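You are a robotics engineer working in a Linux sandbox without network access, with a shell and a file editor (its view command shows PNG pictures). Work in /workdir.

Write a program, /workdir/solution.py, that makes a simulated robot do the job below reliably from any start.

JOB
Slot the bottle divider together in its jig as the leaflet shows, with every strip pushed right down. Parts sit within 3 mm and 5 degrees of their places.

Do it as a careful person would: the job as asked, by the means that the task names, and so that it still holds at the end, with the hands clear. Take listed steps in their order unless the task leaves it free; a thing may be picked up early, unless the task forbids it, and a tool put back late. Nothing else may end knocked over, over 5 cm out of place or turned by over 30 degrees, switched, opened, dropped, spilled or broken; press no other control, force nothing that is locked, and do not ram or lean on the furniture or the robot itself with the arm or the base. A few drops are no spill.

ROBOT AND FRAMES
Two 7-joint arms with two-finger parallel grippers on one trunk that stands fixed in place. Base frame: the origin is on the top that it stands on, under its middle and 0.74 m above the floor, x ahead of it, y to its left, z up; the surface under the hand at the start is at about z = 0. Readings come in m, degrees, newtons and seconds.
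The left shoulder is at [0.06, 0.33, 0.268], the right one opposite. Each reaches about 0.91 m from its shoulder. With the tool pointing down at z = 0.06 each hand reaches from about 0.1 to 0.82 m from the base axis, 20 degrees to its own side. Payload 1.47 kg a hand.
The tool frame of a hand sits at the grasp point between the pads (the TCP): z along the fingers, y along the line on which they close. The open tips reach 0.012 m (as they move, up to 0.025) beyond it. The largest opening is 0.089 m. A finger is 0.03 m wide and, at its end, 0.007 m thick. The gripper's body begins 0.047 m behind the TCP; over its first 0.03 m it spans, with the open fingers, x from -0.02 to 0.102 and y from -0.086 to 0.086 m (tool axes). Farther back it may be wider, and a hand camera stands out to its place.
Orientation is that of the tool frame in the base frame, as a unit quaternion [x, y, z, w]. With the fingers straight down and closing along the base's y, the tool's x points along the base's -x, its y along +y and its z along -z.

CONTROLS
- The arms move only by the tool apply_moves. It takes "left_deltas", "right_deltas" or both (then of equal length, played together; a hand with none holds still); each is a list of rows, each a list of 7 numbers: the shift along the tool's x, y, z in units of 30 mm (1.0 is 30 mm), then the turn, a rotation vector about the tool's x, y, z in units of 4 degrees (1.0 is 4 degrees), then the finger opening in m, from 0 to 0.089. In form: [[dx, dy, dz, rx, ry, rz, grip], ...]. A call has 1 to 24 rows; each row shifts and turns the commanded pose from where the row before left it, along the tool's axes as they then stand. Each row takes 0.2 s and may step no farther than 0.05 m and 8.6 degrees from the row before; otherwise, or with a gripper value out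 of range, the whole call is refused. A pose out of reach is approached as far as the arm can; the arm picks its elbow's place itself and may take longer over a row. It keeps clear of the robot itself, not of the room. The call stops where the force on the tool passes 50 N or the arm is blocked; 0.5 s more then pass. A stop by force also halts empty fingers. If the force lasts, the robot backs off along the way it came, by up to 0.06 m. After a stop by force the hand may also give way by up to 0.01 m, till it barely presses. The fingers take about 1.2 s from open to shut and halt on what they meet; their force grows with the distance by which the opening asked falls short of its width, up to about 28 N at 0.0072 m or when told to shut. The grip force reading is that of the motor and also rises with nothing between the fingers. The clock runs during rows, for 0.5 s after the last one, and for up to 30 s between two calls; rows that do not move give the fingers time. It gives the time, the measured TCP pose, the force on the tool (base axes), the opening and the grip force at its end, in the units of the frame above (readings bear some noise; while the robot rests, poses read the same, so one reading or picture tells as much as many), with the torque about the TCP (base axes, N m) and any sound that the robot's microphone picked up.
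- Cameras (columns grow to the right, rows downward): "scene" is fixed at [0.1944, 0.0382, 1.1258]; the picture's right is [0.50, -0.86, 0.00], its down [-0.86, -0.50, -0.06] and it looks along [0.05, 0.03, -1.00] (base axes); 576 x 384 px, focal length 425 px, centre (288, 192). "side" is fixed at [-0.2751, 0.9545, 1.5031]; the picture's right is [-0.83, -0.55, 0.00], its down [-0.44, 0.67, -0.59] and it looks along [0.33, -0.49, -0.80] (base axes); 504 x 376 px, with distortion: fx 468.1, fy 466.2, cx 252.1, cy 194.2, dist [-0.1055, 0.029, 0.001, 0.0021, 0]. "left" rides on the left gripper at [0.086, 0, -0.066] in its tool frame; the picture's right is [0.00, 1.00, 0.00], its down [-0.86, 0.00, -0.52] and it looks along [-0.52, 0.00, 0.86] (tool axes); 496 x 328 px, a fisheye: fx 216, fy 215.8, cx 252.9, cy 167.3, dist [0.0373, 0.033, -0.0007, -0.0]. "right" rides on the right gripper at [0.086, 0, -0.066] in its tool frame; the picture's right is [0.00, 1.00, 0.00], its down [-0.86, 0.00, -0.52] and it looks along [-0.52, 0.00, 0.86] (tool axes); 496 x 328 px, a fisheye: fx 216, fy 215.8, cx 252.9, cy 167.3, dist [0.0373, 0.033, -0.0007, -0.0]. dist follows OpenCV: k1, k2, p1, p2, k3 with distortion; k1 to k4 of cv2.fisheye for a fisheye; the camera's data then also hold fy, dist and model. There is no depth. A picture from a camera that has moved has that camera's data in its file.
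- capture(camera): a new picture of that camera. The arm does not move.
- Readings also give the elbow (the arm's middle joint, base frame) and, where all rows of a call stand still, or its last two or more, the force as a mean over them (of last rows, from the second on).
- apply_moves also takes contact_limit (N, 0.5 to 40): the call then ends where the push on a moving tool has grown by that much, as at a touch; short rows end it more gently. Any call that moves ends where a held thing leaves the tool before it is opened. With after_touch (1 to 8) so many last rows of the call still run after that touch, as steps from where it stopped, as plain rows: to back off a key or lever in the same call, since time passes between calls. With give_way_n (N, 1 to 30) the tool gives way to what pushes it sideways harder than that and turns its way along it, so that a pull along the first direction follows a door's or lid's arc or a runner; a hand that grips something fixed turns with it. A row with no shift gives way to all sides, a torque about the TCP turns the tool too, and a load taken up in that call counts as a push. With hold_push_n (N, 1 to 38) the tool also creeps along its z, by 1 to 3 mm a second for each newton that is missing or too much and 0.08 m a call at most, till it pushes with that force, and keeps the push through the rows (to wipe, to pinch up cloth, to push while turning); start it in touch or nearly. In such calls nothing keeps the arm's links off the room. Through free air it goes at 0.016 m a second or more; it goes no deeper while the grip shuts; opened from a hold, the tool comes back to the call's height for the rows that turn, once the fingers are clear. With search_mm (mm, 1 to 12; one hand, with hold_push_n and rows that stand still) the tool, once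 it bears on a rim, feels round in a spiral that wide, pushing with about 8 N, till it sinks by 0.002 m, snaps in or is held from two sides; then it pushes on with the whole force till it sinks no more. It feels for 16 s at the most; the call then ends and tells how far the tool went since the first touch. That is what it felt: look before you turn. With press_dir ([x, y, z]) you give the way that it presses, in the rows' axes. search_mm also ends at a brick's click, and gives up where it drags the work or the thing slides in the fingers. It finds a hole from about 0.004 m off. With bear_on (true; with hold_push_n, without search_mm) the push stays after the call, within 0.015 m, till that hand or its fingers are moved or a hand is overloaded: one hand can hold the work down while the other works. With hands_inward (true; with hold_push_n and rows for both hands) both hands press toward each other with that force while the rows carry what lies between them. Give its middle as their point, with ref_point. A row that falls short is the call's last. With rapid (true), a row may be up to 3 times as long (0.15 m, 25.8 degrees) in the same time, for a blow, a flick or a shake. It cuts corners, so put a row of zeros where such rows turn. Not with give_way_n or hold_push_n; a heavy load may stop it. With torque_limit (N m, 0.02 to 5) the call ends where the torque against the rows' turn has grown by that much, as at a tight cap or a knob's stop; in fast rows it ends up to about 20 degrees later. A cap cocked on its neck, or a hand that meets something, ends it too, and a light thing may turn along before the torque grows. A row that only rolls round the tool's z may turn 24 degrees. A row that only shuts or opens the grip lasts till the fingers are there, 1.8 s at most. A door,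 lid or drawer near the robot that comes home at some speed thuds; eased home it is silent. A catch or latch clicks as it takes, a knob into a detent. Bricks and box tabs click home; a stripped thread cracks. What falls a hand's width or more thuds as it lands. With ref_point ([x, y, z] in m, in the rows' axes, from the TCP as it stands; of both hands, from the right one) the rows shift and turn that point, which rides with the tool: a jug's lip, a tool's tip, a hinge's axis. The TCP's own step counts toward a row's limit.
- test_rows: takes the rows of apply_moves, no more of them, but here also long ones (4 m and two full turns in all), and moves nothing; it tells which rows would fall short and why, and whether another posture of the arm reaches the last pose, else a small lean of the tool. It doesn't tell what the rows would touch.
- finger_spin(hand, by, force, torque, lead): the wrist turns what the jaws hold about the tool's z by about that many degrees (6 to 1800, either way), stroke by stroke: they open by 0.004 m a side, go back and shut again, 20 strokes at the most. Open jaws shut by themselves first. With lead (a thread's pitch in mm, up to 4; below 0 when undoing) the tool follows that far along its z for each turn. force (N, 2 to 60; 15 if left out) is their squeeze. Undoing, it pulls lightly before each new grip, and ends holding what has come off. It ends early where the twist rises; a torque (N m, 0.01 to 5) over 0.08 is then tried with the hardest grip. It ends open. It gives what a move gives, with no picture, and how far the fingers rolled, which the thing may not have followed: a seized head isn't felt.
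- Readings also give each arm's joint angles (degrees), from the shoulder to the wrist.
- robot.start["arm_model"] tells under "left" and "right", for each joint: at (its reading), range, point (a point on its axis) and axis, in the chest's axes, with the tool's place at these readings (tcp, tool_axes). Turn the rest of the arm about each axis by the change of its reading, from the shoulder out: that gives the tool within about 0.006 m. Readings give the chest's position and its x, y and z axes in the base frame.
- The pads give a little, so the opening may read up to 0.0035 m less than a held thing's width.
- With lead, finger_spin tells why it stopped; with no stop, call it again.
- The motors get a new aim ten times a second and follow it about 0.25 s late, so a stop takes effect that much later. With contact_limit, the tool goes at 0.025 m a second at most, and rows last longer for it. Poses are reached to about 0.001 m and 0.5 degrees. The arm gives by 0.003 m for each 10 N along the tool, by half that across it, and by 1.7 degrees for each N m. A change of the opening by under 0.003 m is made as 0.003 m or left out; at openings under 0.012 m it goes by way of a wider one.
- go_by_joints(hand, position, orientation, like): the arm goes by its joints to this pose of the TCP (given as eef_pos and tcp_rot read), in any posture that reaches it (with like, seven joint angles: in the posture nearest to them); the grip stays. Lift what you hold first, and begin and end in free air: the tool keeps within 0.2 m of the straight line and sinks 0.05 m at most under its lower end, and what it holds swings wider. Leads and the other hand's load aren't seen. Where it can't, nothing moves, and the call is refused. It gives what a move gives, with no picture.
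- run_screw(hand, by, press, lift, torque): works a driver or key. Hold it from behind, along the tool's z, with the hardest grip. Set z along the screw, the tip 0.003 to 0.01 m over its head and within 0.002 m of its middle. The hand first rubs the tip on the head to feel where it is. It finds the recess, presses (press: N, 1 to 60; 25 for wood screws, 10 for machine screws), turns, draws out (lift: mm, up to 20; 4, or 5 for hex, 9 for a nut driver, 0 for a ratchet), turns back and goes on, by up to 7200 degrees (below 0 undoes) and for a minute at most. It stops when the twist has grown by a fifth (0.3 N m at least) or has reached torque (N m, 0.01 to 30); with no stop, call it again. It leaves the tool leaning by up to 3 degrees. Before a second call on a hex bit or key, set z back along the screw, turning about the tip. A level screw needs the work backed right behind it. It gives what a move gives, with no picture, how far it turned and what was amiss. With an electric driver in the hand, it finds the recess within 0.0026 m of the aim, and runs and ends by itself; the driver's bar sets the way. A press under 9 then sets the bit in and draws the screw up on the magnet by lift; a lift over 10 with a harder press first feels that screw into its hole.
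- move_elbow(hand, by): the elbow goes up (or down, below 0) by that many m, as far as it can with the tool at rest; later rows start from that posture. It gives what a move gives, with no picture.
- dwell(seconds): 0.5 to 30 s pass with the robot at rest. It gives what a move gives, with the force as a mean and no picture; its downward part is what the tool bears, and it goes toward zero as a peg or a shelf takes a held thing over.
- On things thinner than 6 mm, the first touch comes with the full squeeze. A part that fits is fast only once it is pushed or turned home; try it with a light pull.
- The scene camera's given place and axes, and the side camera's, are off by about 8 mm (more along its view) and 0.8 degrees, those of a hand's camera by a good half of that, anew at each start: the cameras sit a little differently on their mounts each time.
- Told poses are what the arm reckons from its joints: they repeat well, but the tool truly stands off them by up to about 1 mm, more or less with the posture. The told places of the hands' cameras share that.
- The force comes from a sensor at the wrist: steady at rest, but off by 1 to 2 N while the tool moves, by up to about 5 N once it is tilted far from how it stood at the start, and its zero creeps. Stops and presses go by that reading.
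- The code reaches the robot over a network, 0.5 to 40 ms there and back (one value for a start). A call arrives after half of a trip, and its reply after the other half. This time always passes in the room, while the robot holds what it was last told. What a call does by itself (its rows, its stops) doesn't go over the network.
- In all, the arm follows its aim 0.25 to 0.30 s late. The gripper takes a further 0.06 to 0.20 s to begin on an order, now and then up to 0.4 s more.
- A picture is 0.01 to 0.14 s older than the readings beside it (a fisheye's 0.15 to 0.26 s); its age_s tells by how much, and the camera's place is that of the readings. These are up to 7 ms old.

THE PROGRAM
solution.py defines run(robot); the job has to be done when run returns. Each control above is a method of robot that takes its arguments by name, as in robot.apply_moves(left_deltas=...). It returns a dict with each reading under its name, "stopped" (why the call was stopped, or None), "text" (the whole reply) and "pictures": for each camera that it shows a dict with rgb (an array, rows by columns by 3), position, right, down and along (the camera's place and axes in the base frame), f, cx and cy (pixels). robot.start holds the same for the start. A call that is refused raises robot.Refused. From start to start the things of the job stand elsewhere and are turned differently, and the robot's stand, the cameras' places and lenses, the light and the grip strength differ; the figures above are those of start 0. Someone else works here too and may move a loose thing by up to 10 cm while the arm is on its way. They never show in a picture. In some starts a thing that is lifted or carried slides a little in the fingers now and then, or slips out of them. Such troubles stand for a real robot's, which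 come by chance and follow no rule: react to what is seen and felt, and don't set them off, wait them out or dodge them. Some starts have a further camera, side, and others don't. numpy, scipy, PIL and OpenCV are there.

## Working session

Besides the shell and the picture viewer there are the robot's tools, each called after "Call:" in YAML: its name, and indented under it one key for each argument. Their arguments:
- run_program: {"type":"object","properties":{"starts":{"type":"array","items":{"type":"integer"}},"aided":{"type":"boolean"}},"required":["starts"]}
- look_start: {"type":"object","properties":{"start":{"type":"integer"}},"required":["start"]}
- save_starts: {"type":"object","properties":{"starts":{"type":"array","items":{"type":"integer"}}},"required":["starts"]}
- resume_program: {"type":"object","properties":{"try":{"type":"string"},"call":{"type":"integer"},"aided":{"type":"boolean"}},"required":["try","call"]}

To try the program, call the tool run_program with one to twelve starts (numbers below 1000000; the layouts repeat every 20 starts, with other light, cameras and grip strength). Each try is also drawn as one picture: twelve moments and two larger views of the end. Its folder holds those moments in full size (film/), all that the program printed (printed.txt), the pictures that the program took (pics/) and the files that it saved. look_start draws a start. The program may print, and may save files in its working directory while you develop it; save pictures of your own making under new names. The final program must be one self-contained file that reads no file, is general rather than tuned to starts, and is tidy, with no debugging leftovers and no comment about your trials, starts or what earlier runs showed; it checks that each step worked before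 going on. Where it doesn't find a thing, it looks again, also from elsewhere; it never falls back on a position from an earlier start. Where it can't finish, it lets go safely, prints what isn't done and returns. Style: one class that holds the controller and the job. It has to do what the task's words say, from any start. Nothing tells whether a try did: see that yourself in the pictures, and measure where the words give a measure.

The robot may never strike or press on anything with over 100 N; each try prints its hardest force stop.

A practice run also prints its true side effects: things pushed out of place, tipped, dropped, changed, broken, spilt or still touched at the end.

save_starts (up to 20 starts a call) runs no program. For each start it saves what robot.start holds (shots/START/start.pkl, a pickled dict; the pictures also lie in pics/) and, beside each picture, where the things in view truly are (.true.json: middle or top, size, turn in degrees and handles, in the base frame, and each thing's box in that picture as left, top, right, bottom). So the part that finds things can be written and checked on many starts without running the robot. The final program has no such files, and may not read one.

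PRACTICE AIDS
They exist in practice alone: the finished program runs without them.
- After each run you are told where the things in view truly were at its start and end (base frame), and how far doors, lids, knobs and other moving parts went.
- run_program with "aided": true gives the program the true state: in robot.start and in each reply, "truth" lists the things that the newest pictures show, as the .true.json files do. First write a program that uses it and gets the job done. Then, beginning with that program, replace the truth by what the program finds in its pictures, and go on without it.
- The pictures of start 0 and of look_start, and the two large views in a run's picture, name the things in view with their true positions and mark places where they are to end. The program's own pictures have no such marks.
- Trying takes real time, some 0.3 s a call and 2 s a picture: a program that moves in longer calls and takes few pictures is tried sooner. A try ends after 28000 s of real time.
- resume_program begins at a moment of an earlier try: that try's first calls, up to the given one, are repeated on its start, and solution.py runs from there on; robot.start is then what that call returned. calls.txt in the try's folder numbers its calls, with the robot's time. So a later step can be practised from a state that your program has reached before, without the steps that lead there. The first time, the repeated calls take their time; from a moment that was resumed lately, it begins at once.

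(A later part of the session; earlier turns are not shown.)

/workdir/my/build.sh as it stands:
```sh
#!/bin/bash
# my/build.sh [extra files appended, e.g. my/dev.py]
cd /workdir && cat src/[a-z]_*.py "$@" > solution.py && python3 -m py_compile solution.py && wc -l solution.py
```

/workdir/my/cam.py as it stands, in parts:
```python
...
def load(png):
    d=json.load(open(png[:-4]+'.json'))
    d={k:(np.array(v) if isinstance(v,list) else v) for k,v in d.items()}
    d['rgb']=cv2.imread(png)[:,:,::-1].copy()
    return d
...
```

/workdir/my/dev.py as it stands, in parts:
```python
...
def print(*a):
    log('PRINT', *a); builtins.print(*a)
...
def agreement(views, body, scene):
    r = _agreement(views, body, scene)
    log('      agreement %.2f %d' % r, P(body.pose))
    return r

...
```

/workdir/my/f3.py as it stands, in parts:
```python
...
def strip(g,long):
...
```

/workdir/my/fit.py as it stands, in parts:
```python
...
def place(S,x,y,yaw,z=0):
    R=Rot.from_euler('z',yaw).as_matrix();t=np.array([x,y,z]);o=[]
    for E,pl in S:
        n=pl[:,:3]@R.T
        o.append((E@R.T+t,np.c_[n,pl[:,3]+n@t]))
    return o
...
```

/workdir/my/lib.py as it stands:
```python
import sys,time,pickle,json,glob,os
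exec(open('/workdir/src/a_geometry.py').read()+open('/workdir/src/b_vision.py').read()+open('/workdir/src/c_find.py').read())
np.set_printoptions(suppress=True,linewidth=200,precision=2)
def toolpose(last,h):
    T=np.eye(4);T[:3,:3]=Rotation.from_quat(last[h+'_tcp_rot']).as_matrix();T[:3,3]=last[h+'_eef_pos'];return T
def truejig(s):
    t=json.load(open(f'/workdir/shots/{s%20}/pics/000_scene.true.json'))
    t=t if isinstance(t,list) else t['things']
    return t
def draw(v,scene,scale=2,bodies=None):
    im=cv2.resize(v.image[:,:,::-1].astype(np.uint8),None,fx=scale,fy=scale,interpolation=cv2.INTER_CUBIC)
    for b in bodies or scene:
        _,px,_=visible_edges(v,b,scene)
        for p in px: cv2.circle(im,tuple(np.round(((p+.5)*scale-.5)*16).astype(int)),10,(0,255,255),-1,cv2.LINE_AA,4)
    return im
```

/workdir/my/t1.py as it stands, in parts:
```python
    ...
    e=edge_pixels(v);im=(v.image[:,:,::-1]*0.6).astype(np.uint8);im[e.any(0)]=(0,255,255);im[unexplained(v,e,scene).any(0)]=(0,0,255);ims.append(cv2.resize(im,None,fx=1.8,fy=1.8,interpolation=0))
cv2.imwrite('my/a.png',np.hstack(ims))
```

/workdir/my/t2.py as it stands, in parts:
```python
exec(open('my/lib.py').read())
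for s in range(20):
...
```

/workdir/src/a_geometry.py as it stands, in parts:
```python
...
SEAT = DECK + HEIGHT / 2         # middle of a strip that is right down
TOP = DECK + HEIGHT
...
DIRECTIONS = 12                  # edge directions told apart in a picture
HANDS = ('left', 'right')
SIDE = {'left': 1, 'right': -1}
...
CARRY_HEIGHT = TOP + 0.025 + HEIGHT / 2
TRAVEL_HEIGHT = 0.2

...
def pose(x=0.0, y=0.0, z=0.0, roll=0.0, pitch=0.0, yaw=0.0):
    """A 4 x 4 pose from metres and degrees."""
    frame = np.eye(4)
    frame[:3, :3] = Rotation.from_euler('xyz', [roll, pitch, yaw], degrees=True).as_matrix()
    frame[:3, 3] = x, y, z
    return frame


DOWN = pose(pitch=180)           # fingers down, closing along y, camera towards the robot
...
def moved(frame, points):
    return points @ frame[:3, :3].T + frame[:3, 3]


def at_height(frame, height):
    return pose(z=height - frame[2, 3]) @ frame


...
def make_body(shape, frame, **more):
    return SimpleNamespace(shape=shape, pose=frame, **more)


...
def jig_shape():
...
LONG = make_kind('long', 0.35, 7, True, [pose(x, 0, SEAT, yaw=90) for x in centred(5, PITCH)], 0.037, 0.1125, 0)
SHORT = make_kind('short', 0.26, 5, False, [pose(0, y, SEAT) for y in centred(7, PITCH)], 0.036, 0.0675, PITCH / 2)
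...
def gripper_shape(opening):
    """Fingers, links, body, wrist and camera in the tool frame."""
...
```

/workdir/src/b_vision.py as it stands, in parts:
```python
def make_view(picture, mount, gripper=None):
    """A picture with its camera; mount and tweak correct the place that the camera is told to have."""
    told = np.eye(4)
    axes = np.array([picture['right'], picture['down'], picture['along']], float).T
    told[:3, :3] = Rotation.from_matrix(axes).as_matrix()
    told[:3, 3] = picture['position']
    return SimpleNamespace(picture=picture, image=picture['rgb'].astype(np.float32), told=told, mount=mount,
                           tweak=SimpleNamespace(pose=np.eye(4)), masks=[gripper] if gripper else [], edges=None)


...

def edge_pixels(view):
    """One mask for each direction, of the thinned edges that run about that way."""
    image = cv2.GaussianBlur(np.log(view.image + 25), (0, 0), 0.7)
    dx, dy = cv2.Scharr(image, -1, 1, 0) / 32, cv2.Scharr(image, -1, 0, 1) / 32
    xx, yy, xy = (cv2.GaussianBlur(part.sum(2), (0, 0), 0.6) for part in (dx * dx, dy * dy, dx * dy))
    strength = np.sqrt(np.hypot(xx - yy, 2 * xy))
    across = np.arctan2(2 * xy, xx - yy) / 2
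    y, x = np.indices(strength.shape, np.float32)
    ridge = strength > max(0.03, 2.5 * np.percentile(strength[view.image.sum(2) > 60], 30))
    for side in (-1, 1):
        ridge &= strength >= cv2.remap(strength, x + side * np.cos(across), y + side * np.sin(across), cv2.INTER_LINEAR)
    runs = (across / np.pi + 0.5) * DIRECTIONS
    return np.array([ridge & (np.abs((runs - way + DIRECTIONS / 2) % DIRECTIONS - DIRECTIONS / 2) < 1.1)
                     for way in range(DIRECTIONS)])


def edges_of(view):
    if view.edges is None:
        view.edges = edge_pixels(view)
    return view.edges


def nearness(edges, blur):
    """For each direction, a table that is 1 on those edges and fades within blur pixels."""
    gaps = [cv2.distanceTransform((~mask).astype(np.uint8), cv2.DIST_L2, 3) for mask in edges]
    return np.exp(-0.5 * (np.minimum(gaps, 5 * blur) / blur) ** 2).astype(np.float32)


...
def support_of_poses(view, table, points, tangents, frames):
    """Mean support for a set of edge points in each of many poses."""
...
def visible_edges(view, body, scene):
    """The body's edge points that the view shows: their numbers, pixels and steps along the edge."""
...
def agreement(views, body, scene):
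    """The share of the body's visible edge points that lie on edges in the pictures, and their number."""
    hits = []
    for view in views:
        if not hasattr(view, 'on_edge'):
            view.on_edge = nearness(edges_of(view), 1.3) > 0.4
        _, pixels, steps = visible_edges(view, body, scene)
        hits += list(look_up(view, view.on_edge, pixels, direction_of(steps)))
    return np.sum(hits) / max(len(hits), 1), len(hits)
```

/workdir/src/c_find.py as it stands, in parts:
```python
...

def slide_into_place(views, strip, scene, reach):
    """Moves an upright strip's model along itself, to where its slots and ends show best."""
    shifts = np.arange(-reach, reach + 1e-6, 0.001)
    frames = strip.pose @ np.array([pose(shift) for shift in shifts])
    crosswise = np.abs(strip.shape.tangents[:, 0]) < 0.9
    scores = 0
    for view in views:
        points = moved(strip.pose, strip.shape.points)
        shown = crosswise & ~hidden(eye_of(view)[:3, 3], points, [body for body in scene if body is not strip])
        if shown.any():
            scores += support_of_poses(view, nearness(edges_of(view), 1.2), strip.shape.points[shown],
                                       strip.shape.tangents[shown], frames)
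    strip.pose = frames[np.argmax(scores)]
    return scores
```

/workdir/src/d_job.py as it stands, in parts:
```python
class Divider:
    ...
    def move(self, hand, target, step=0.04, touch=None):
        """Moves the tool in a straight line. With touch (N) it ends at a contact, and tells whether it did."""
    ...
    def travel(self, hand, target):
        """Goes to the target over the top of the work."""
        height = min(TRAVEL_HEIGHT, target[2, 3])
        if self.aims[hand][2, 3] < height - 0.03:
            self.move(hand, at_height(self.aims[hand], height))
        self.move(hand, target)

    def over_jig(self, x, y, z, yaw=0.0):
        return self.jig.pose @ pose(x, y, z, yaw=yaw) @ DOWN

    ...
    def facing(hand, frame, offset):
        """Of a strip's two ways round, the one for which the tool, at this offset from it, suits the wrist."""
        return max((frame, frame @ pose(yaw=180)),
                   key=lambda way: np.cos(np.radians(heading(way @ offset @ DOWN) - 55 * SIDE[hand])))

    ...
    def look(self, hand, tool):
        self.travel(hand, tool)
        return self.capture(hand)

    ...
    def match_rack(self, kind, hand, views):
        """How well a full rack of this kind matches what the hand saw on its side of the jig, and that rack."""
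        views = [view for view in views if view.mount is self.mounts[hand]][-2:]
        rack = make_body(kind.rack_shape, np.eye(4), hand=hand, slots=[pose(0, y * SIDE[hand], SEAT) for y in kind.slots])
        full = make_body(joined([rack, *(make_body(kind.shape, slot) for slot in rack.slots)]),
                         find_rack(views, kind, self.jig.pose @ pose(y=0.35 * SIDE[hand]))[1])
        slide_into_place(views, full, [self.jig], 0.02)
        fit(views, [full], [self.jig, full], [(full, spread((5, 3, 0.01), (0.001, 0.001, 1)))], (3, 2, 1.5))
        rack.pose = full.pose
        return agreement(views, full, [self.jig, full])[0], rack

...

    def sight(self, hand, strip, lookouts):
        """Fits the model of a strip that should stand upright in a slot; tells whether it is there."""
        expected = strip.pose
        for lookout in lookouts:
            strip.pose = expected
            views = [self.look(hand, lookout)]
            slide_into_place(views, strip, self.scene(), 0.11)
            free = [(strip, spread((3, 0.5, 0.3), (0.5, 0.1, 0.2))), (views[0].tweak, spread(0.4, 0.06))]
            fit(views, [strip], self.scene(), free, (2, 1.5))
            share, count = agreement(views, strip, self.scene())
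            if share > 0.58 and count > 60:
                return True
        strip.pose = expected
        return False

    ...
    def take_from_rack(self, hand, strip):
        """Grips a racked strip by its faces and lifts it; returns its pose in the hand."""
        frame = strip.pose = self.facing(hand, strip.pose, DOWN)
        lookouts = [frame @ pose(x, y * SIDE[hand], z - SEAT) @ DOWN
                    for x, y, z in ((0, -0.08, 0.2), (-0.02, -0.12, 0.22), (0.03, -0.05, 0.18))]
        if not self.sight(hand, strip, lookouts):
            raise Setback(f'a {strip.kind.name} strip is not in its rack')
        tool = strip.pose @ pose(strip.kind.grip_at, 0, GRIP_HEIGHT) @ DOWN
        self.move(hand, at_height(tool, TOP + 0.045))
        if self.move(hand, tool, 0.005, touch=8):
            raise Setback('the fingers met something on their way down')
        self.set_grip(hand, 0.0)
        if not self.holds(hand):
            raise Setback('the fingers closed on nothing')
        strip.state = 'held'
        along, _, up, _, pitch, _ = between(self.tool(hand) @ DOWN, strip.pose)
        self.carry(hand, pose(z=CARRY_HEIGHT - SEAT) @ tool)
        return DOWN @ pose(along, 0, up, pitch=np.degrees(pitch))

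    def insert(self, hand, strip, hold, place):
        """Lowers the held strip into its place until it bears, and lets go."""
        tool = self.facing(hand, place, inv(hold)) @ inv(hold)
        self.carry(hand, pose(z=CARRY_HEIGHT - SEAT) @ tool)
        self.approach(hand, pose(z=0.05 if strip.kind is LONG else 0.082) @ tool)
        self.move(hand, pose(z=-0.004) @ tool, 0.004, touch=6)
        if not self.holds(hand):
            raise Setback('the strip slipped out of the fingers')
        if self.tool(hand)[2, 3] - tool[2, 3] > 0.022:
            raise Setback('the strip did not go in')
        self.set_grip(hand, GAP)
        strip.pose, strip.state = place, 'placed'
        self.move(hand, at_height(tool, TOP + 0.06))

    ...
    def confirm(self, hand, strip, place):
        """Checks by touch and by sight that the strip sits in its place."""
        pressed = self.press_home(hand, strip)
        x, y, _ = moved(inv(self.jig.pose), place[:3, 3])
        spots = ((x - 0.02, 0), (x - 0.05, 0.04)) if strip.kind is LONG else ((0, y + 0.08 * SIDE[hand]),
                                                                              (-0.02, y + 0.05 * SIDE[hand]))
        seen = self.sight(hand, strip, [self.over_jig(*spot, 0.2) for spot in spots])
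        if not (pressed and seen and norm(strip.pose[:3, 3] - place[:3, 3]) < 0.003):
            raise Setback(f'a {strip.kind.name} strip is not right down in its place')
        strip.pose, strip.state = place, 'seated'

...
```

Call:
run_program:
  starts: [1]
  aided: true

```text
start 1: the program ran to its end; ended at 85 s after 52 calls; force stops 0; side effects: none; picture: runs/009_start1/film.png
truly, at the start (base frame, m): long divider strip middle [0.375, 0.359, 0.047], turned 0.0 degrees; long divider strip middle [0.375, 0.322, 0.047], turned 0.0 degrees; long divider strip middle [0.375, 0.285, 0.047], turned 0.0 degrees; long divider strip middle [0.375, 0.248, 0.047], turned 0.0 degrees; long divider strip middle [0.375, 0.211, 0.047], turned 0.0 degrees; short divider strip middle [0.335, -0.267, 0.047], turned 0.0 degrees; short divider strip middle [0.335, -0.303, 0.047], turned 0.0 degrees; short divider strip middle [0.335, -0.339, 0.047], turned 0.0 degrees; short divider strip middle [0.335, -0.375, 0.047], turned 0.0 degrees; short divider strip middle [0.335, -0.411, 0.047], turned 0.0 degrees; short divider strip middle [0.335, -0.447, 0.047], turned 0.0 degrees; short divider strip middle [0.335, -0.483, 0.047], turned 0.0 degrees; leaflet middle [0.599, -0.106, 0.133], turned -88.0 degrees
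truly, at the end (base frame, m): long divider strip middle [0.375, 0.359, 0.047], turned 0.0 degrees; long divider strip middle [0.375, 0.322, 0.047], turned 0.0 degrees; long divider strip middle [0.375, 0.285, 0.047], turned 0.0 degrees; long divider strip middle [0.375, 0.248, 0.047], turned 0.0 degrees; long divider strip middle [0.469, -0.08, 0.015], turned 92.0 degrees; short divider strip middle [0.335, -0.267, 0.047], turned 0.0 degrees; short divider strip middle [0.335, -0.303, 0.047], turned 0.0 degrees; short divider strip middle [0.335, -0.339, 0.047], turned 0.0 degrees; short divider strip middle [0.335, -0.375, 0.047], turned 0.0 degrees; short divider strip middle [0.335, -0.411, 0.047], turned 0.0 degrees; short divider strip middle [0.335, -0.447, 0.047], turned 0.0 degrees; short divider strip middle [0.335, -0.483, 0.047], turned 0.0 degrees; leaflet middle [0.599, -0.106, 0.133], turned -88.0 degrees
  File "solution.py", line 783, in work
    self.confirm(hand, strip, place)
    ~~~~~~~~~~~~^^^^^^^^^^^^^^^^^^^^
  File "solution.py", line 772, in confirm
    raise Setback(f'a {strip.kind.name} strip is not right down in its place')
<run_path>.Setback: a long strip is not right down in its place
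```

```bash
cd /workdir && cut -c1-200 runs/009_start1/log.txt | sed -n '/^CAL/,$p' | head -42
```

```text
CAL jig [329.87 -30.06   0.    -0.     0.    -0.05] [array([-0.76,  1.47,  1.99, -0.24,  0.19,  0.2 ]), array([-4.31, -2.97, -4.64, -0.27,  0.09,  0.06])] 18.187817096710205
      agreement 0.75 3946 [375.07 285.03   0.    -0.     0.    -0.09]
      agreement 0.43 4046 [ 379.95 -412.16    0.      0.     -0.      0.07]
      agreement 0.42 4163 [371.23 248.6   -0.     0.     0.    -0.63]
      agreement 0.82 4103 [ 334.79 -375.19    0.      0.      0.     -0.06]
RACKS {'long': (array([ 44.94, 315.13,   0.  ,   0.  ,  -0.  ,  -0.04]), 'left'), 'short': (array([   5.21, -345.13,    0.  ,    0.  ,   -0.  ,   -0.02]), 'right')} 6.316904783248901
TAKE long 0
    move l [374.84 131.03 200.    -0.     0.    -0.09] err [-0.04 -0.33 -0.    0.11  0.11 -0.09] F [0.1, -0.2, 0.0] T [0.03, 0.01, 0.0] op 0.02 t 50.9  
    shot 12 left
      agreement 0.70 325 [420.16 211.19  47.05  -0.19   0.    -0.09]
  SIGHT long racked True [420.16 211.19  47.05  -0.19   0.    -0.09] truth (array([375., 211.,  47.]), 0.0, 0)
    move l [420.16 211.26 127.    -0.19   0.    -0.09] err [ 0.54  0.54 -0.5  -0.07  0.23 -0.09] F [-0.2, 0.3, 0.1] T [-0.04, -0.04, 0.0] op 0.02 t 52.6  
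    move l [420.16 211.26  70.05  -0.19   0.    -0.09] err [ 0.64  0.24  0.35 -0.19  0.23 -0.09] F [-0.1, -0.3, 0.2] T [0.05, -0.02, 0.0] op 0.02 t 55.5 8 
    move l [420.16 211.26 165.05  -0.19   0.    -0.09] err [-0.36 -0.16  0.05  0.04 -0.   -0.09] F [0.1, 0.0, -0.4] T [0.01, 0.0, 0.0] op 0.003 t 58.8  
    move l [419.87 -29.49 165.25   0.     0.11  89.95] err [-1.27 -0.21 -0.35 -0.   -0.11  0.12] F [0.1, -0.1, 0.2] T [0.03, 0.02, 0.0] op 0.003 t 62.1  
    move l [419.87 -29.49 132.25   0.     0.11  89.95] err [-0.07  0.09  0.15 -0.   -0.11  0.28] F [0.2, -0.3, -0.2] T [0.05, 0.02, 0.0] op 0.003 t 63.2  
    move l [419.87 -29.49 126.25   0.     0.11  89.95] err [ 0.03 -0.01  0.05  0.   -0.11 -0.37] F [-0.1, -0.3, 0.2] T [0.05, -0.02, 0.0] op 0.003 t 64.3  
    move l [419.87 -29.49 120.25   0.     0.11  89.95] err [ 0.23 -0.51  0.35  0.08 -0.03  0.28] F [-0.1, -0.1, 0.1] T [0.02, -0.02, 0.0] op 0.003 t 65.4  
    move l [419.87 -29.49  66.25   0.     0.11  89.95] err [ 0.73 -0.31 19.25  0.08  0.45  0.28] F [0.5, -0.2, 1.4] T [-0.04, -0.03, 0.0] op 0.003 t 68.2 6 stopped in row 11 (left hand): the force on 
    move l [419.87 -29.49 142.     0.     0.11  89.95] err [-0.57 -0.51 -0.    0.08 -0.36 -0.37] F [0.0, -0.1, 0.2] T [0.02, 0.0, 0.0] op 0.02 t 71.0  
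    move l [419.89  -7.63 136.36   0.     0.   109.95] err [-0.29 -0.07  0.34  0.06 -0.32 -0.41] F [-0.3, -0.2, 0.1] T [0.04, -0.05, -0.01] op 0.0 t 72.5  
    move l [419.89  -7.63  96.36   0.     0.   109.95] err [ 0.81  0.13 23.74  0.09 -0.07 -0.25] F [0.1, -0.2, 1.4] T [0.05, 0.01, -0.01] op 0.0 t 75.6 6 stopped in row 7 (left hand): the force on the
    move l [419.89  -7.63  96.36   0.     0.   109.95] err [ 4.71 -0.17 23.44  0.43  0.82 -0.16] F [0.3, -0.2, 2.4] T [-0.02, 0.02, -0.01] op 0.0 t 77.1 18 stopped in row 5 (left hand): the force on t
    move l [419.89  -7.63 146.36   0.     0.   109.95] err [-0.59  0.53 -0.76  0.12 -0.23 -0.16] F [0.1, 0.0, 0.1] T [0.01, 0.01, 0.0] op 0.0 t 78.2  
  PRESS False
    move l [419.65  -7.42 200.    -0.05  -0.09 110.02] err [ 0.25 -0.38  0.1   0.07 -0.14 -0.09] F [-0.1, 0.0, 0.2] T [0.0, -0.03, 0.0] op 0.02 t 79.5  
    move l [399.87 -30.11 200.    -0.     0.    -0.05] err [ 0.23 -0.19 -0.1   0.11  0.11  0.07] F [0.1, -0.2, 0.4] T [0.04, 0.01, 0.0] op 0.02 t 83.2  
    shot 13 left
      agreement 0.11 437 [420.09 -72.06  47.03  -0.02   0.    89.88]
    move l [369.9    9.91 200.    -0.     0.    -0.05] err [ 0.3   0.09 -0.4   0.11  0.11  0.07] F [-0.1, -0.3, 0.4] T [0.04, -0.02, -0.01] op 0.02 t 84.7  
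    shot 14 left
      agreement 0.16 433 [419.8   65.93  46.98   0.06  -0.    89.96]
  SIGHT long placed False [419.87 -30.13  47.     0.     0.    89.95] truth (array([469., -80.,  15.]), 92.0, 109)
Traceback (most recent call last):
  File "solution.py", line 854, in run
    d.work()
    ~~~~~~^^
  File "solution.py", line 783, in work
    self.confirm(hand, strip, place)
    ~~~~~~~~~~~~^^^^^^^^^^^^^^^^^^^^
  File "solution.py", line 772, in confirm
    raise Setback(f'a {strip.kind.name} strip is not right down in its place')
```

```bash
cd /workdir && cat >> my/lib.py <<'EOF'
def load_shot(sh):
    """view and scene as the program had them"""
    h=sh['camera']
    if h in HANDS:
        v=make_view(sh['picture'],SimpleNamespace(pose=sh['mounts'][h].copy()),make_body(gripper_shape(round(sh['readings'][h+'_opening'],3)),toolpose(sh['readings'],h)))
    else: v=make_view(sh['picture'],SimpleNamespace(pose=np.eye(4)))
    K={'long':LONG,'short':SHORT}
    strips=[make_body(K[n].shape,p.copy(),kind=K[n],state=st) for n,st,p in sh['strips']]
    scene=[make_body(JIG,sh['jig'].copy())]+[make_body(K[n].rack_shape,p.copy()) for n,p in sh['racks'].items()]+[s for s in strips if s.state not in('lost',)]
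    return v,scene,strips
JIG=jig_shape()
EOF
cat > my/t3.py <<'EOF'
exec(open('my/lib.py').read())
S=pickle.load(open('runs/009_start1/shots.pkl','rb'))
v,scene,strips=load_shot(S[12])
a=draw(v,scene,2,[strips[0]])
e=edges_of(v);im=(v.image[:,:,::-1]).astype(np.uint8);im[e.any(0)]=(0,255,255)
cv2.imwrite('my/a.png',np.hstack([a,cv2.resize(im,None,fx=2,fy=2,interpolation=0)]))
print(np.round(slide_into_place([v],strips[0],scene,0.11),2)[::5])
EOF
export OMP_NUM_THREADS=1; python3 my/t3.py
```

```text
[0.04 0.05 0.06 0.14 0.34 0.2  0.1  0.07 0.07 0.07 0.07 0.07 0.16 0.36 0.2  0.1  0.08 0.1  0.15 0.15 0.14 0.22 0.41 0.25 0.15 0.13 0.13 0.16 0.15 0.17 0.25 0.45 0.26 0.15 0.13 0.15 0.19 0.16 0.17
 0.28 0.4  0.27 0.21 0.21 0.21]
```

View /workdir/my/a.png

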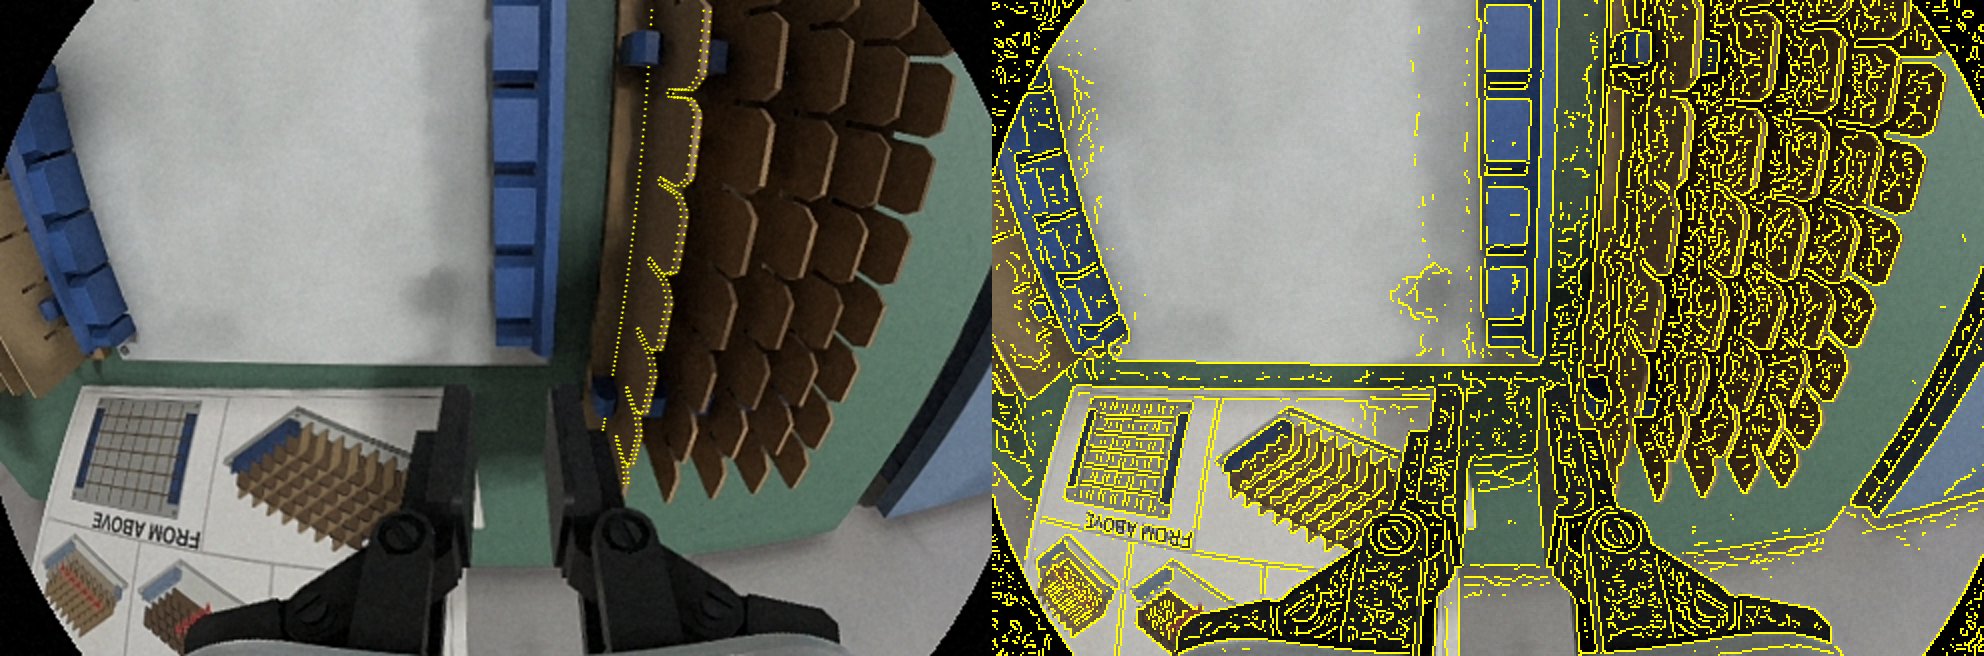

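```bash
cd /workdir && cat > my/t4.py <<'EOF'
exec(open('my/lib.py').read())
for s in range(0,20,2):
  st=pickle.load(open(f'shots/{s}/start.pkl','rb'))
  for c in ('left','right'):
    im=st['pictures'][c]['rgb'].astype(np.float32)
    sm=cv2.GaussianBlur(im,(0,0),2).mean(2)
    g=cv2.GaussianBlur(im,(0,0),0.7)
    dx=cv2.Scharr(g,-1,1,0)/32
    dx=dx-cv2.GaussianBlur(dx,(0,0),3)
    lum=dx.mean(2);ch=(dx[...,0]-dx[...,2])
    y,x=np.indices(sm.shape);ok=np.hypot(x-253,y-167)<240
    out=[]
    for lo,hi in((10,25),(25,45),(45,80),(80,130),(130,200)):
        m=ok&(sm>lo)&(sm<hi)
        out.append('%.2f/%.2f'%(np.percentile(np.abs(lum[m]),30)/.385,np.percentile(np.abs(ch[m]),30)/.385) if m.sum()>200 else '-')
    print(s,c,out,'mean',round(sm[ok].mean()))
EOF
python3 my/t4.py
```

```text
0 left ['1.28/0.54', '2.15/0.73', '1.34/0.74', '0.74/0.43', '0.67/0.38'] mean 89
0 right ['1.45/0.35', '0.96/0.45', '0.98/0.54', '0.53/0.28', '0.47/0.23'] mean 92
2 left ['1.77/0.53', '1.58/0.54', '1.95/0.96', '0.74/0.39', '0.57/0.29'] mean 101
2 right ['1.54/0.26', '1.18/0.41', '1.24/0.61', '0.71/0.37', '0.53/0.24'] mean 103
4 left ['1.25/0.36', '1.54/0.45', '1.59/0.62', '0.56/0.30', '0.49/0.21'] mean 95
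4 right ['2.31/0.34', '1.16/0.39', '1.06/0.54', '1.08/0.53', '0.69/0.33'] mean 120
6 left ['1.24/0.52', '1.63/0.66', '0.86/0.52', '0.58/0.33', '0.51/0.28'] mean 85
6 right ['1.37/0.39', '1.26/0.63', '1.33/0.73', '0.92/0.49', '0.80/0.40'] mean 101
8 left ['1.90/0.64', '1.40/0.43', '2.09/0.87', '0.55/0.32', '0.41/0.21'] mean 105
8 right ['1.64/0.42', '1.56/0.65', '1.23/0.66', '0.79/0.44', '0.69/0.36'] mean 106
10 left ['1.17/0.57', '1.28/0.46', '2.28/0.94', '0.67/0.38', '0.55/0.28'] mean 111
10 right ['2.91/0.61', '1.38/0.49', '1.26/0.67', '1.30/0.71', '1.00/0.49'] mean 127
12 left ['1.53/0.73', '1.69/0.72', '1.79/0.95', '0.99/0.55', '0.76/0.42'] mean 96
12 right ['1.51/0.36', '1.21/0.56', '0.97/0.53', '0.63/0.30', '0.41/0.22'] mean 91
14 left ['1.96/0.86', '1.38/0.55', '2.38/1.09', '0.74/0.44', '0.53/0.30'] mean 111
14 right ['1.60/0.40', '1.50/0.53', '1.17/0.67', '0.89/0.47', '0.68/0.34'] mean 109
16 left ['1.36/0.57', '1.96/0.74', '1.99/1.02', '0.98/0.55', '0.87/0.46'] mean 96
16 right ['2.54/0.43', '1.28/0.46', '1.10/0.60', '1.10/0.61', '0.89/0.40'] mean 115
18 left ['1.54/0.68', '1.85/0.75', '1.98/1.08', '0.96/0.52', '0.78/0.44'] mean 93
18 right ['1.29/0.36', '1.02/0.52', '1.22/0.66', '0.87/0.42', '0.63/0.31'] mean 99
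```

```bash
cd /workdir && python3 - <<'EOF'
p='/workdir/src/b_vision.py'
s=open(p).read()
a=s.index("def edge_pixels("); b=s.index("def nearness")
s=s[:a]+'''def edge_pixels(image):
    """One mask for each direction, of the thinned edges that run about that way."""
    y, x = np.indices(image.shape[:2], np.float32)
    v, u = np.indices((11, 11)) - 5
    strengths, ridges = [], []
    for angle in np.arange(DIRECTIONS) * np.pi / DIRECTIONS:
        cos, sin = float(np.cos(angle)), float(np.sin(angle))
        along, across = u * cos + v * sin, v * cos - u * sin
        kernel = across * np.exp(-0.5 * ((along / 1.8) ** 2 + (across / 0.8) ** 2))
        strength = np.sqrt((cv2.filter2D(image, -1, kernel / (kernel * across).sum()) ** 2).mean(2))
        beside = [cv2.remap(strength, x - side * sin, y + side * cos, cv2.INTER_LINEAR) for side in (-1, 1)]
        strengths.append(strength)
        ridges.append(strength >= np.maximum(*beside))
    least = np.maximum(2 + 0.012 * cv2.blur(image.mean(2), (5, 5)), 0.75 * np.max(strengths, 0))
    return np.array(ridges) & (np.array(strengths) > least)


def edges_of(view):
    if view.edges is None:
        view.edges = edge_pixels(view.image)
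    return view.edges


'''+s[b:]
open(p,'w').write(s)
EOF
cat > my/t3.py <<'EOF'
exec(open('my/lib.py').read())
S=pickle.load(open('runs/009_start1/shots.pkl','rb'))
ims=[]
for i in (12,11,2,13):
    v,scene,strips=load_shot(S[i])
    t=time.time();e=edges_of(v);print(time.time()-t,e.mean(),e.any(0).mean());im=(v.image[:,:,::-1]).astype(np.uint8);im[e.any(0)]=(0,255,255)
    ims.append(cv2.resize(im,None,fx=1.7,fy=1.7,interpolation=0))
    if i==12:print(np.round(slide_into_place([v],strips[0],scene,0.11),2)[::5])
cv2.imwrite('my/a.png',np.vstack([np.hstack(ims[:2]),np.hstack(ims[2:])]))
EOF
export OMP_NUM_THREADS=1; python3 my/t3.py
```

```text
0.14269065856933594 0.03975451989902964 0.19016768292682926
[0.05 0.06 0.07 0.2  0.44 0.31 0.14 0.1  0.08 0.08 0.09 0.1  0.25 0.49 0.34 0.18 0.14 0.12 0.14 0.16 0.15 0.28 0.52 0.37 0.19 0.16 0.15 0.17 0.18 0.19 0.34 0.59 0.45 0.27 0.22 0.19 0.23 0.21 0.2
 0.37 0.54 0.44 0.33 0.29 0.27]
0.1299140453338623 0.03819120033438238 0.18007474429583006
0.12555241584777832 0.03362571302124311 0.16357076121164438
0.12389063835144043 0.042423227281667975 0.2064626770259638
```

View /workdir/my/a.png

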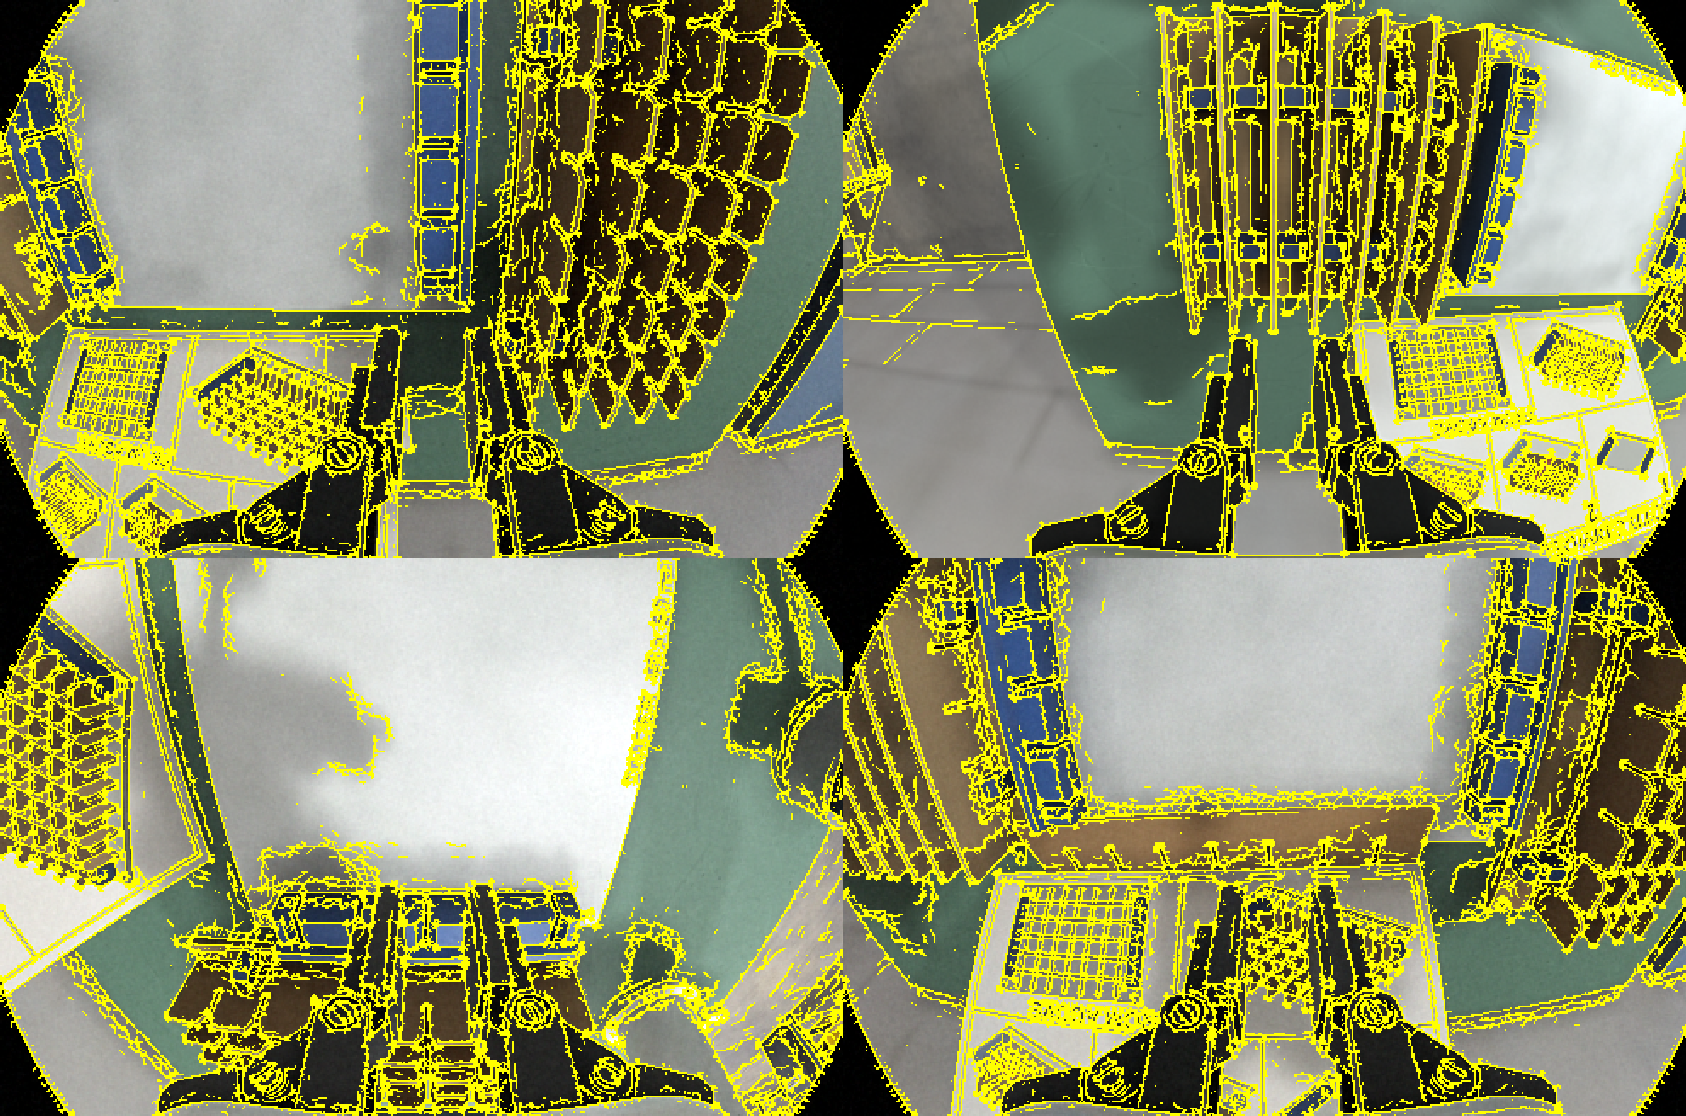

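```bash
cd /workdir && python3 - <<'EOF'
p='/workdir/src/b_vision.py'
s=open(p).read()
a=s.index("def edge_pixels("); b=s.index("def edges_of")
s=s[:a]+'''def edge_pixels(image):
    """One mask for each direction, of the thinned edges that run about that way; soft shadows are left out."""
    y, x = np.indices(image.shape[:2], np.float32)
    v, u = np.indices((11, 11)) - 5
    strengths, ridges = [], []
    for angle in np.arange(DIRECTIONS) * np.pi / DIRECTIONS:
        cos, sin = float(np.cos(angle)), float(np.sin(angle))
        along, across = u * cos + v * sin, v * cos - u * sin
        kernel = across * np.exp(-0.5 * ((along / 1.8) ** 2 + (across / 0.8) ** 2))
        slope = cv2.filter2D(image, -1, kernel / (kernel * across).sum() / np.sqrt(3))
        strength = norm(slope, axis=2)
        beside = [cv2.remap(strength, x - side * sin, y + side * cos, cv2.INTER_LINEAR) for side in (-1, 1)]
        sharp = norm(slope - cv2.GaussianBlur(slope, (0, 0), 2), axis=2) > 1.2 + 0.2 * strength
        strengths.append(strength)
        ridges.append(sharp & (strength >= np.maximum(*beside)))
    strongest = np.max(strengths, 0)
    found = np.take_along_axis(np.array(ridges), np.argmax(strengths, 0)[None], 0) & (strongest > 2.2)
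    return found & (np.array(strengths) > 0.85 * strongest)


'''+s[b:]
open(p,'w').write(s)
EOF
export OMP_NUM_THREADS=1; python3 my/t3.py
```

```text
0.24761366844177246 0.026604092905848413 0.12233231707317073
[0.   0.01 0.02 0.13 0.39 0.24 0.09 0.04 0.04 0.04 0.04 0.05 0.18 0.45 0.27 0.12 0.08 0.08 0.1  0.12 0.11 0.23 0.49 0.3  0.15 0.1  0.11 0.12 0.14 0.15 0.28 0.55 0.36 0.21 0.16 0.15 0.16 0.14 0.15
 0.3  0.49 0.36 0.27 0.22 0.22]
0.21534466743469238 0.02562983543141883 0.11893317269866246
0.21300888061523438 0.022921174272226594 0.10510916601101494
0.2184159755706787 0.02724284110280619 0.12680099331235248
```

View /workdir/my/a.png

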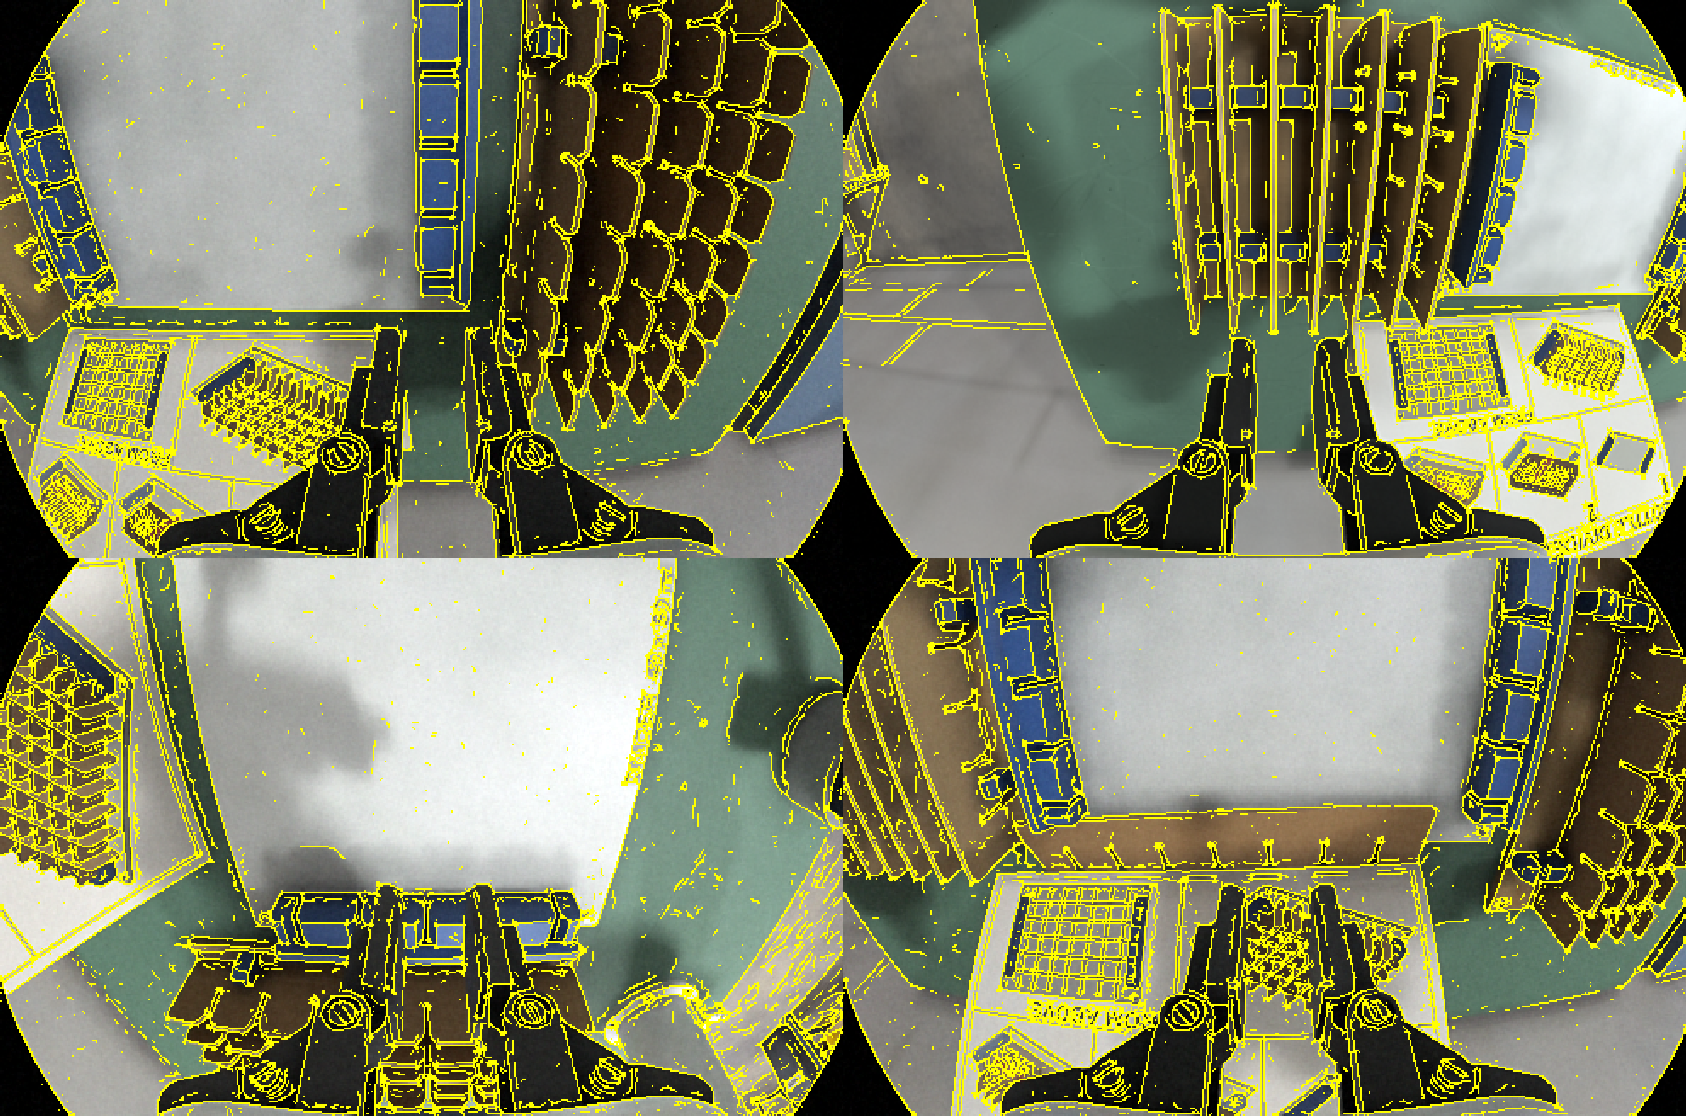

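```bash
cd /workdir && python3 - <<'EOF'
p='/workdir/src/c_find.py'
s=open(p).read()
a=s.index("def slide_into_place(")
s=s[:a]+'''def slide_into_place(views, body, scene, reach):
    """Moves a model along its x: the slots give a row of possible places, and the ends decide between them."""
    frames = body.pose @ np.array([pose(shift) for shift in np.arange(-reach, reach + 1e-6, 0.001)])
    crosswise = np.abs(body.shape.tangents[:, 0]) < 0.9
    scores = np.zeros(len(frames))
    for view in views:
        index = visible_edges(view, body, scene)[0]
        index = index[crosswise[index]]
        if len(index):
            scores += support_of_poses(view, nearness(edges_of(view), 1.2), body.shape.points[index],
                                       body.shape.tangents[index], frames)

    def merit(frame):
        body.pose = frame
        share, count = agreement(views, body, scene)
        return (share - 0.5) * count

    body.pose = max(frames[scores == maximum_filter(scores, 41)][:12], key=merit)
'''
open(p,'w').write(s)
p='/workdir/src/b_vision.py'
s=open(p).read()
s=s.replace('''        if not hasattr(view, 'on_edge'):
''','''        if view.on_edge is None:
''').replace("masks=[gripper] if gripper else [], edges=None)","masks=[gripper] if gripper else [],\n                           edges=None, on_edge=None)")
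open(p,'w').write(s)
p='/workdir/src/d_job.py'
s=open(p).read()
s=s.replace("slide_into_place(views, full, [self.jig], 0.02)","slide_into_place(views, full, [self.jig, full], 0.02)")
s=s.replace('''    def sight(self, hand, strip, lookouts):''','''    def sight(self, hand, strip):''')
s=s.replace('''        for lookout in lookouts:
            strip.pose = expected
            views = [self.look(hand, lookout)]
''','''        across = self.facing(hand, expected @ pose(yaw=90), DOWN)
        for x, y, z in ((0, 0, 0.17), (-0.03, 0.02, 0.2), (0.03, -0.02, 0.16)):
            strip.pose = expected
            views = [self.look(hand, across @ pose(x, y, z - SEAT) @ DOWN)]
''')
s=s.replace('''        frame = strip.pose = self.facing(hand, strip.pose, DOWN)
        lookouts = [frame @ pose(x, y * SIDE[hand], z - SEAT) @ DOWN
                    for x, y, z in ((0, -0.08, 0.2), (-0.02, -0.12, 0.22), (0.03, -0.05, 0.18))]
        if not self.sight(hand, strip, lookouts):''','''        strip.pose = self.facing(hand, strip.pose, DOWN)
        if not self.sight(hand, strip):''')
s=s.replace('''        x, y, _ = moved(inv(self.jig.pose), place[:3, 3])
        spots = ((x - 0.02, 0), (x - 0.05, 0.04)) if strip.kind is LONG else ((0, y + 0.08 * SIDE[hand]),
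                                                                              (-0.02, y + 0.05 * SIDE[hand]))
        seen = self.sight(hand, strip, [self.over_jig(*spot, 0.2) for spot in spots])
''','''        seen = self.sight(hand, strip)
''')
s=s.replace('''        height = min(TRAVEL_HEIGHT, target[2, 3])
        if self.aims[hand][2, 3] < height - 0.03:
            self.move(hand, at_height(self.aims[hand], height))''','''        if self.aims[hand][2, 3] < TRAVEL_HEIGHT - 0.005:
            self.move(hand, at_height(self.aims[hand], TRAVEL_HEIGHT))''')
s=s.replace("self.move(hand, at_height(tool, TOP + 0.06))","self.move(hand, at_height(tool, TRAVEL_HEIGHT))")
open(p,'w').write(s)
p='/workdir/src/a_geometry.py'
s=open(p).read()
s=s.replace("TRAVEL_HEIGHT = 0.2","TRAVEL_HEIGHT = 0.145")
open(p,'w').write(s)
p='/workdir/my/dev.py'
s=open(p).read()
s=s.replace("def sight(self, hand, strip, lookouts):\n        r = super().sight(hand, strip, lookouts)","def sight(self, hand, strip):\n        r = super().sight(hand, strip)")
open(p,'w').write(s)
EOF
my/build.sh my/dev.py
```

```text
862 solution.py
```

Call:
run_program:
  starts: [1]
  aided: true

```text
start 1: the program ran to its end; ended at 494 s after 257 calls; force stops 0; side effects: none; picture: runs/010_start1/film.png
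truly, at the start (base frame, m): long divider strip middle [0.375, 0.359, 0.047], turned 0.0 degrees; long divider strip middle [0.375, 0.322, 0.047], turned 0.0 degrees; long divider strip middle [0.375, 0.285, 0.047], turned 0.0 degrees; long divider strip middle [0.375, 0.248, 0.047], turned 0.0 degrees; long divider strip middle [0.375, 0.211, 0.047], turned 0.0 degrees; short divider strip middle [0.335, -0.267, 0.047], turned 0.0 degrees; short divider strip middle [0.335, -0.303, 0.047], turned 0.0 degrees; short divider strip middle [0.335, -0.339, 0.047], turned 0.0 degrees; short divider strip middle [0.335, -0.375, 0.047], turned 0.0 degrees; short divider strip middle [0.335, -0.411, 0.047], turned 0.0 degrees; short divider strip middle [0.335, -0.447, 0.047], turned 0.0 degrees; short divider strip middle [0.335, -0.483, 0.047], turned 0.0 degrees; leaflet middle [0.599, -0.106, 0.133], turned -88.0 degrees
truly, at the end (base frame, m): long divider strip middle [0.24, -0.029, 0.047], turned 90.0 degrees; long divider strip middle [0.285, -0.029, 0.047], turned 90.0 degrees; long divider strip middle [0.33, -0.029, 0.047], turned 90.0 degrees; long divider strip middle [0.375, -0.029, 0.047], turned 90.0 degrees; long divider strip middle [0.42, -0.029, 0.047], turned 90.0 degrees; short divider strip middle [0.33, -0.164, 0.047], turned 0.0 degrees; short divider strip middle [0.33, -0.119, 0.047], turned 0.0 degrees; short divider strip middle [0.33, -0.075, 0.047], turned 0.0 degrees; short divider strip middle [0.33, -0.029, 0.047], turned 0.0 degrees; short divider strip middle [0.33, 0.016, 0.047], turned 0.0 degrees; short divider strip middle [0.33, 0.061, 0.047], turned 0.0 degrees; short divider strip middle [0.331, 0.106, 0.047], turned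 0.0 degrees; leaflet middle [0.599, -0.106, 0.133], turned -88.0 degrees
```

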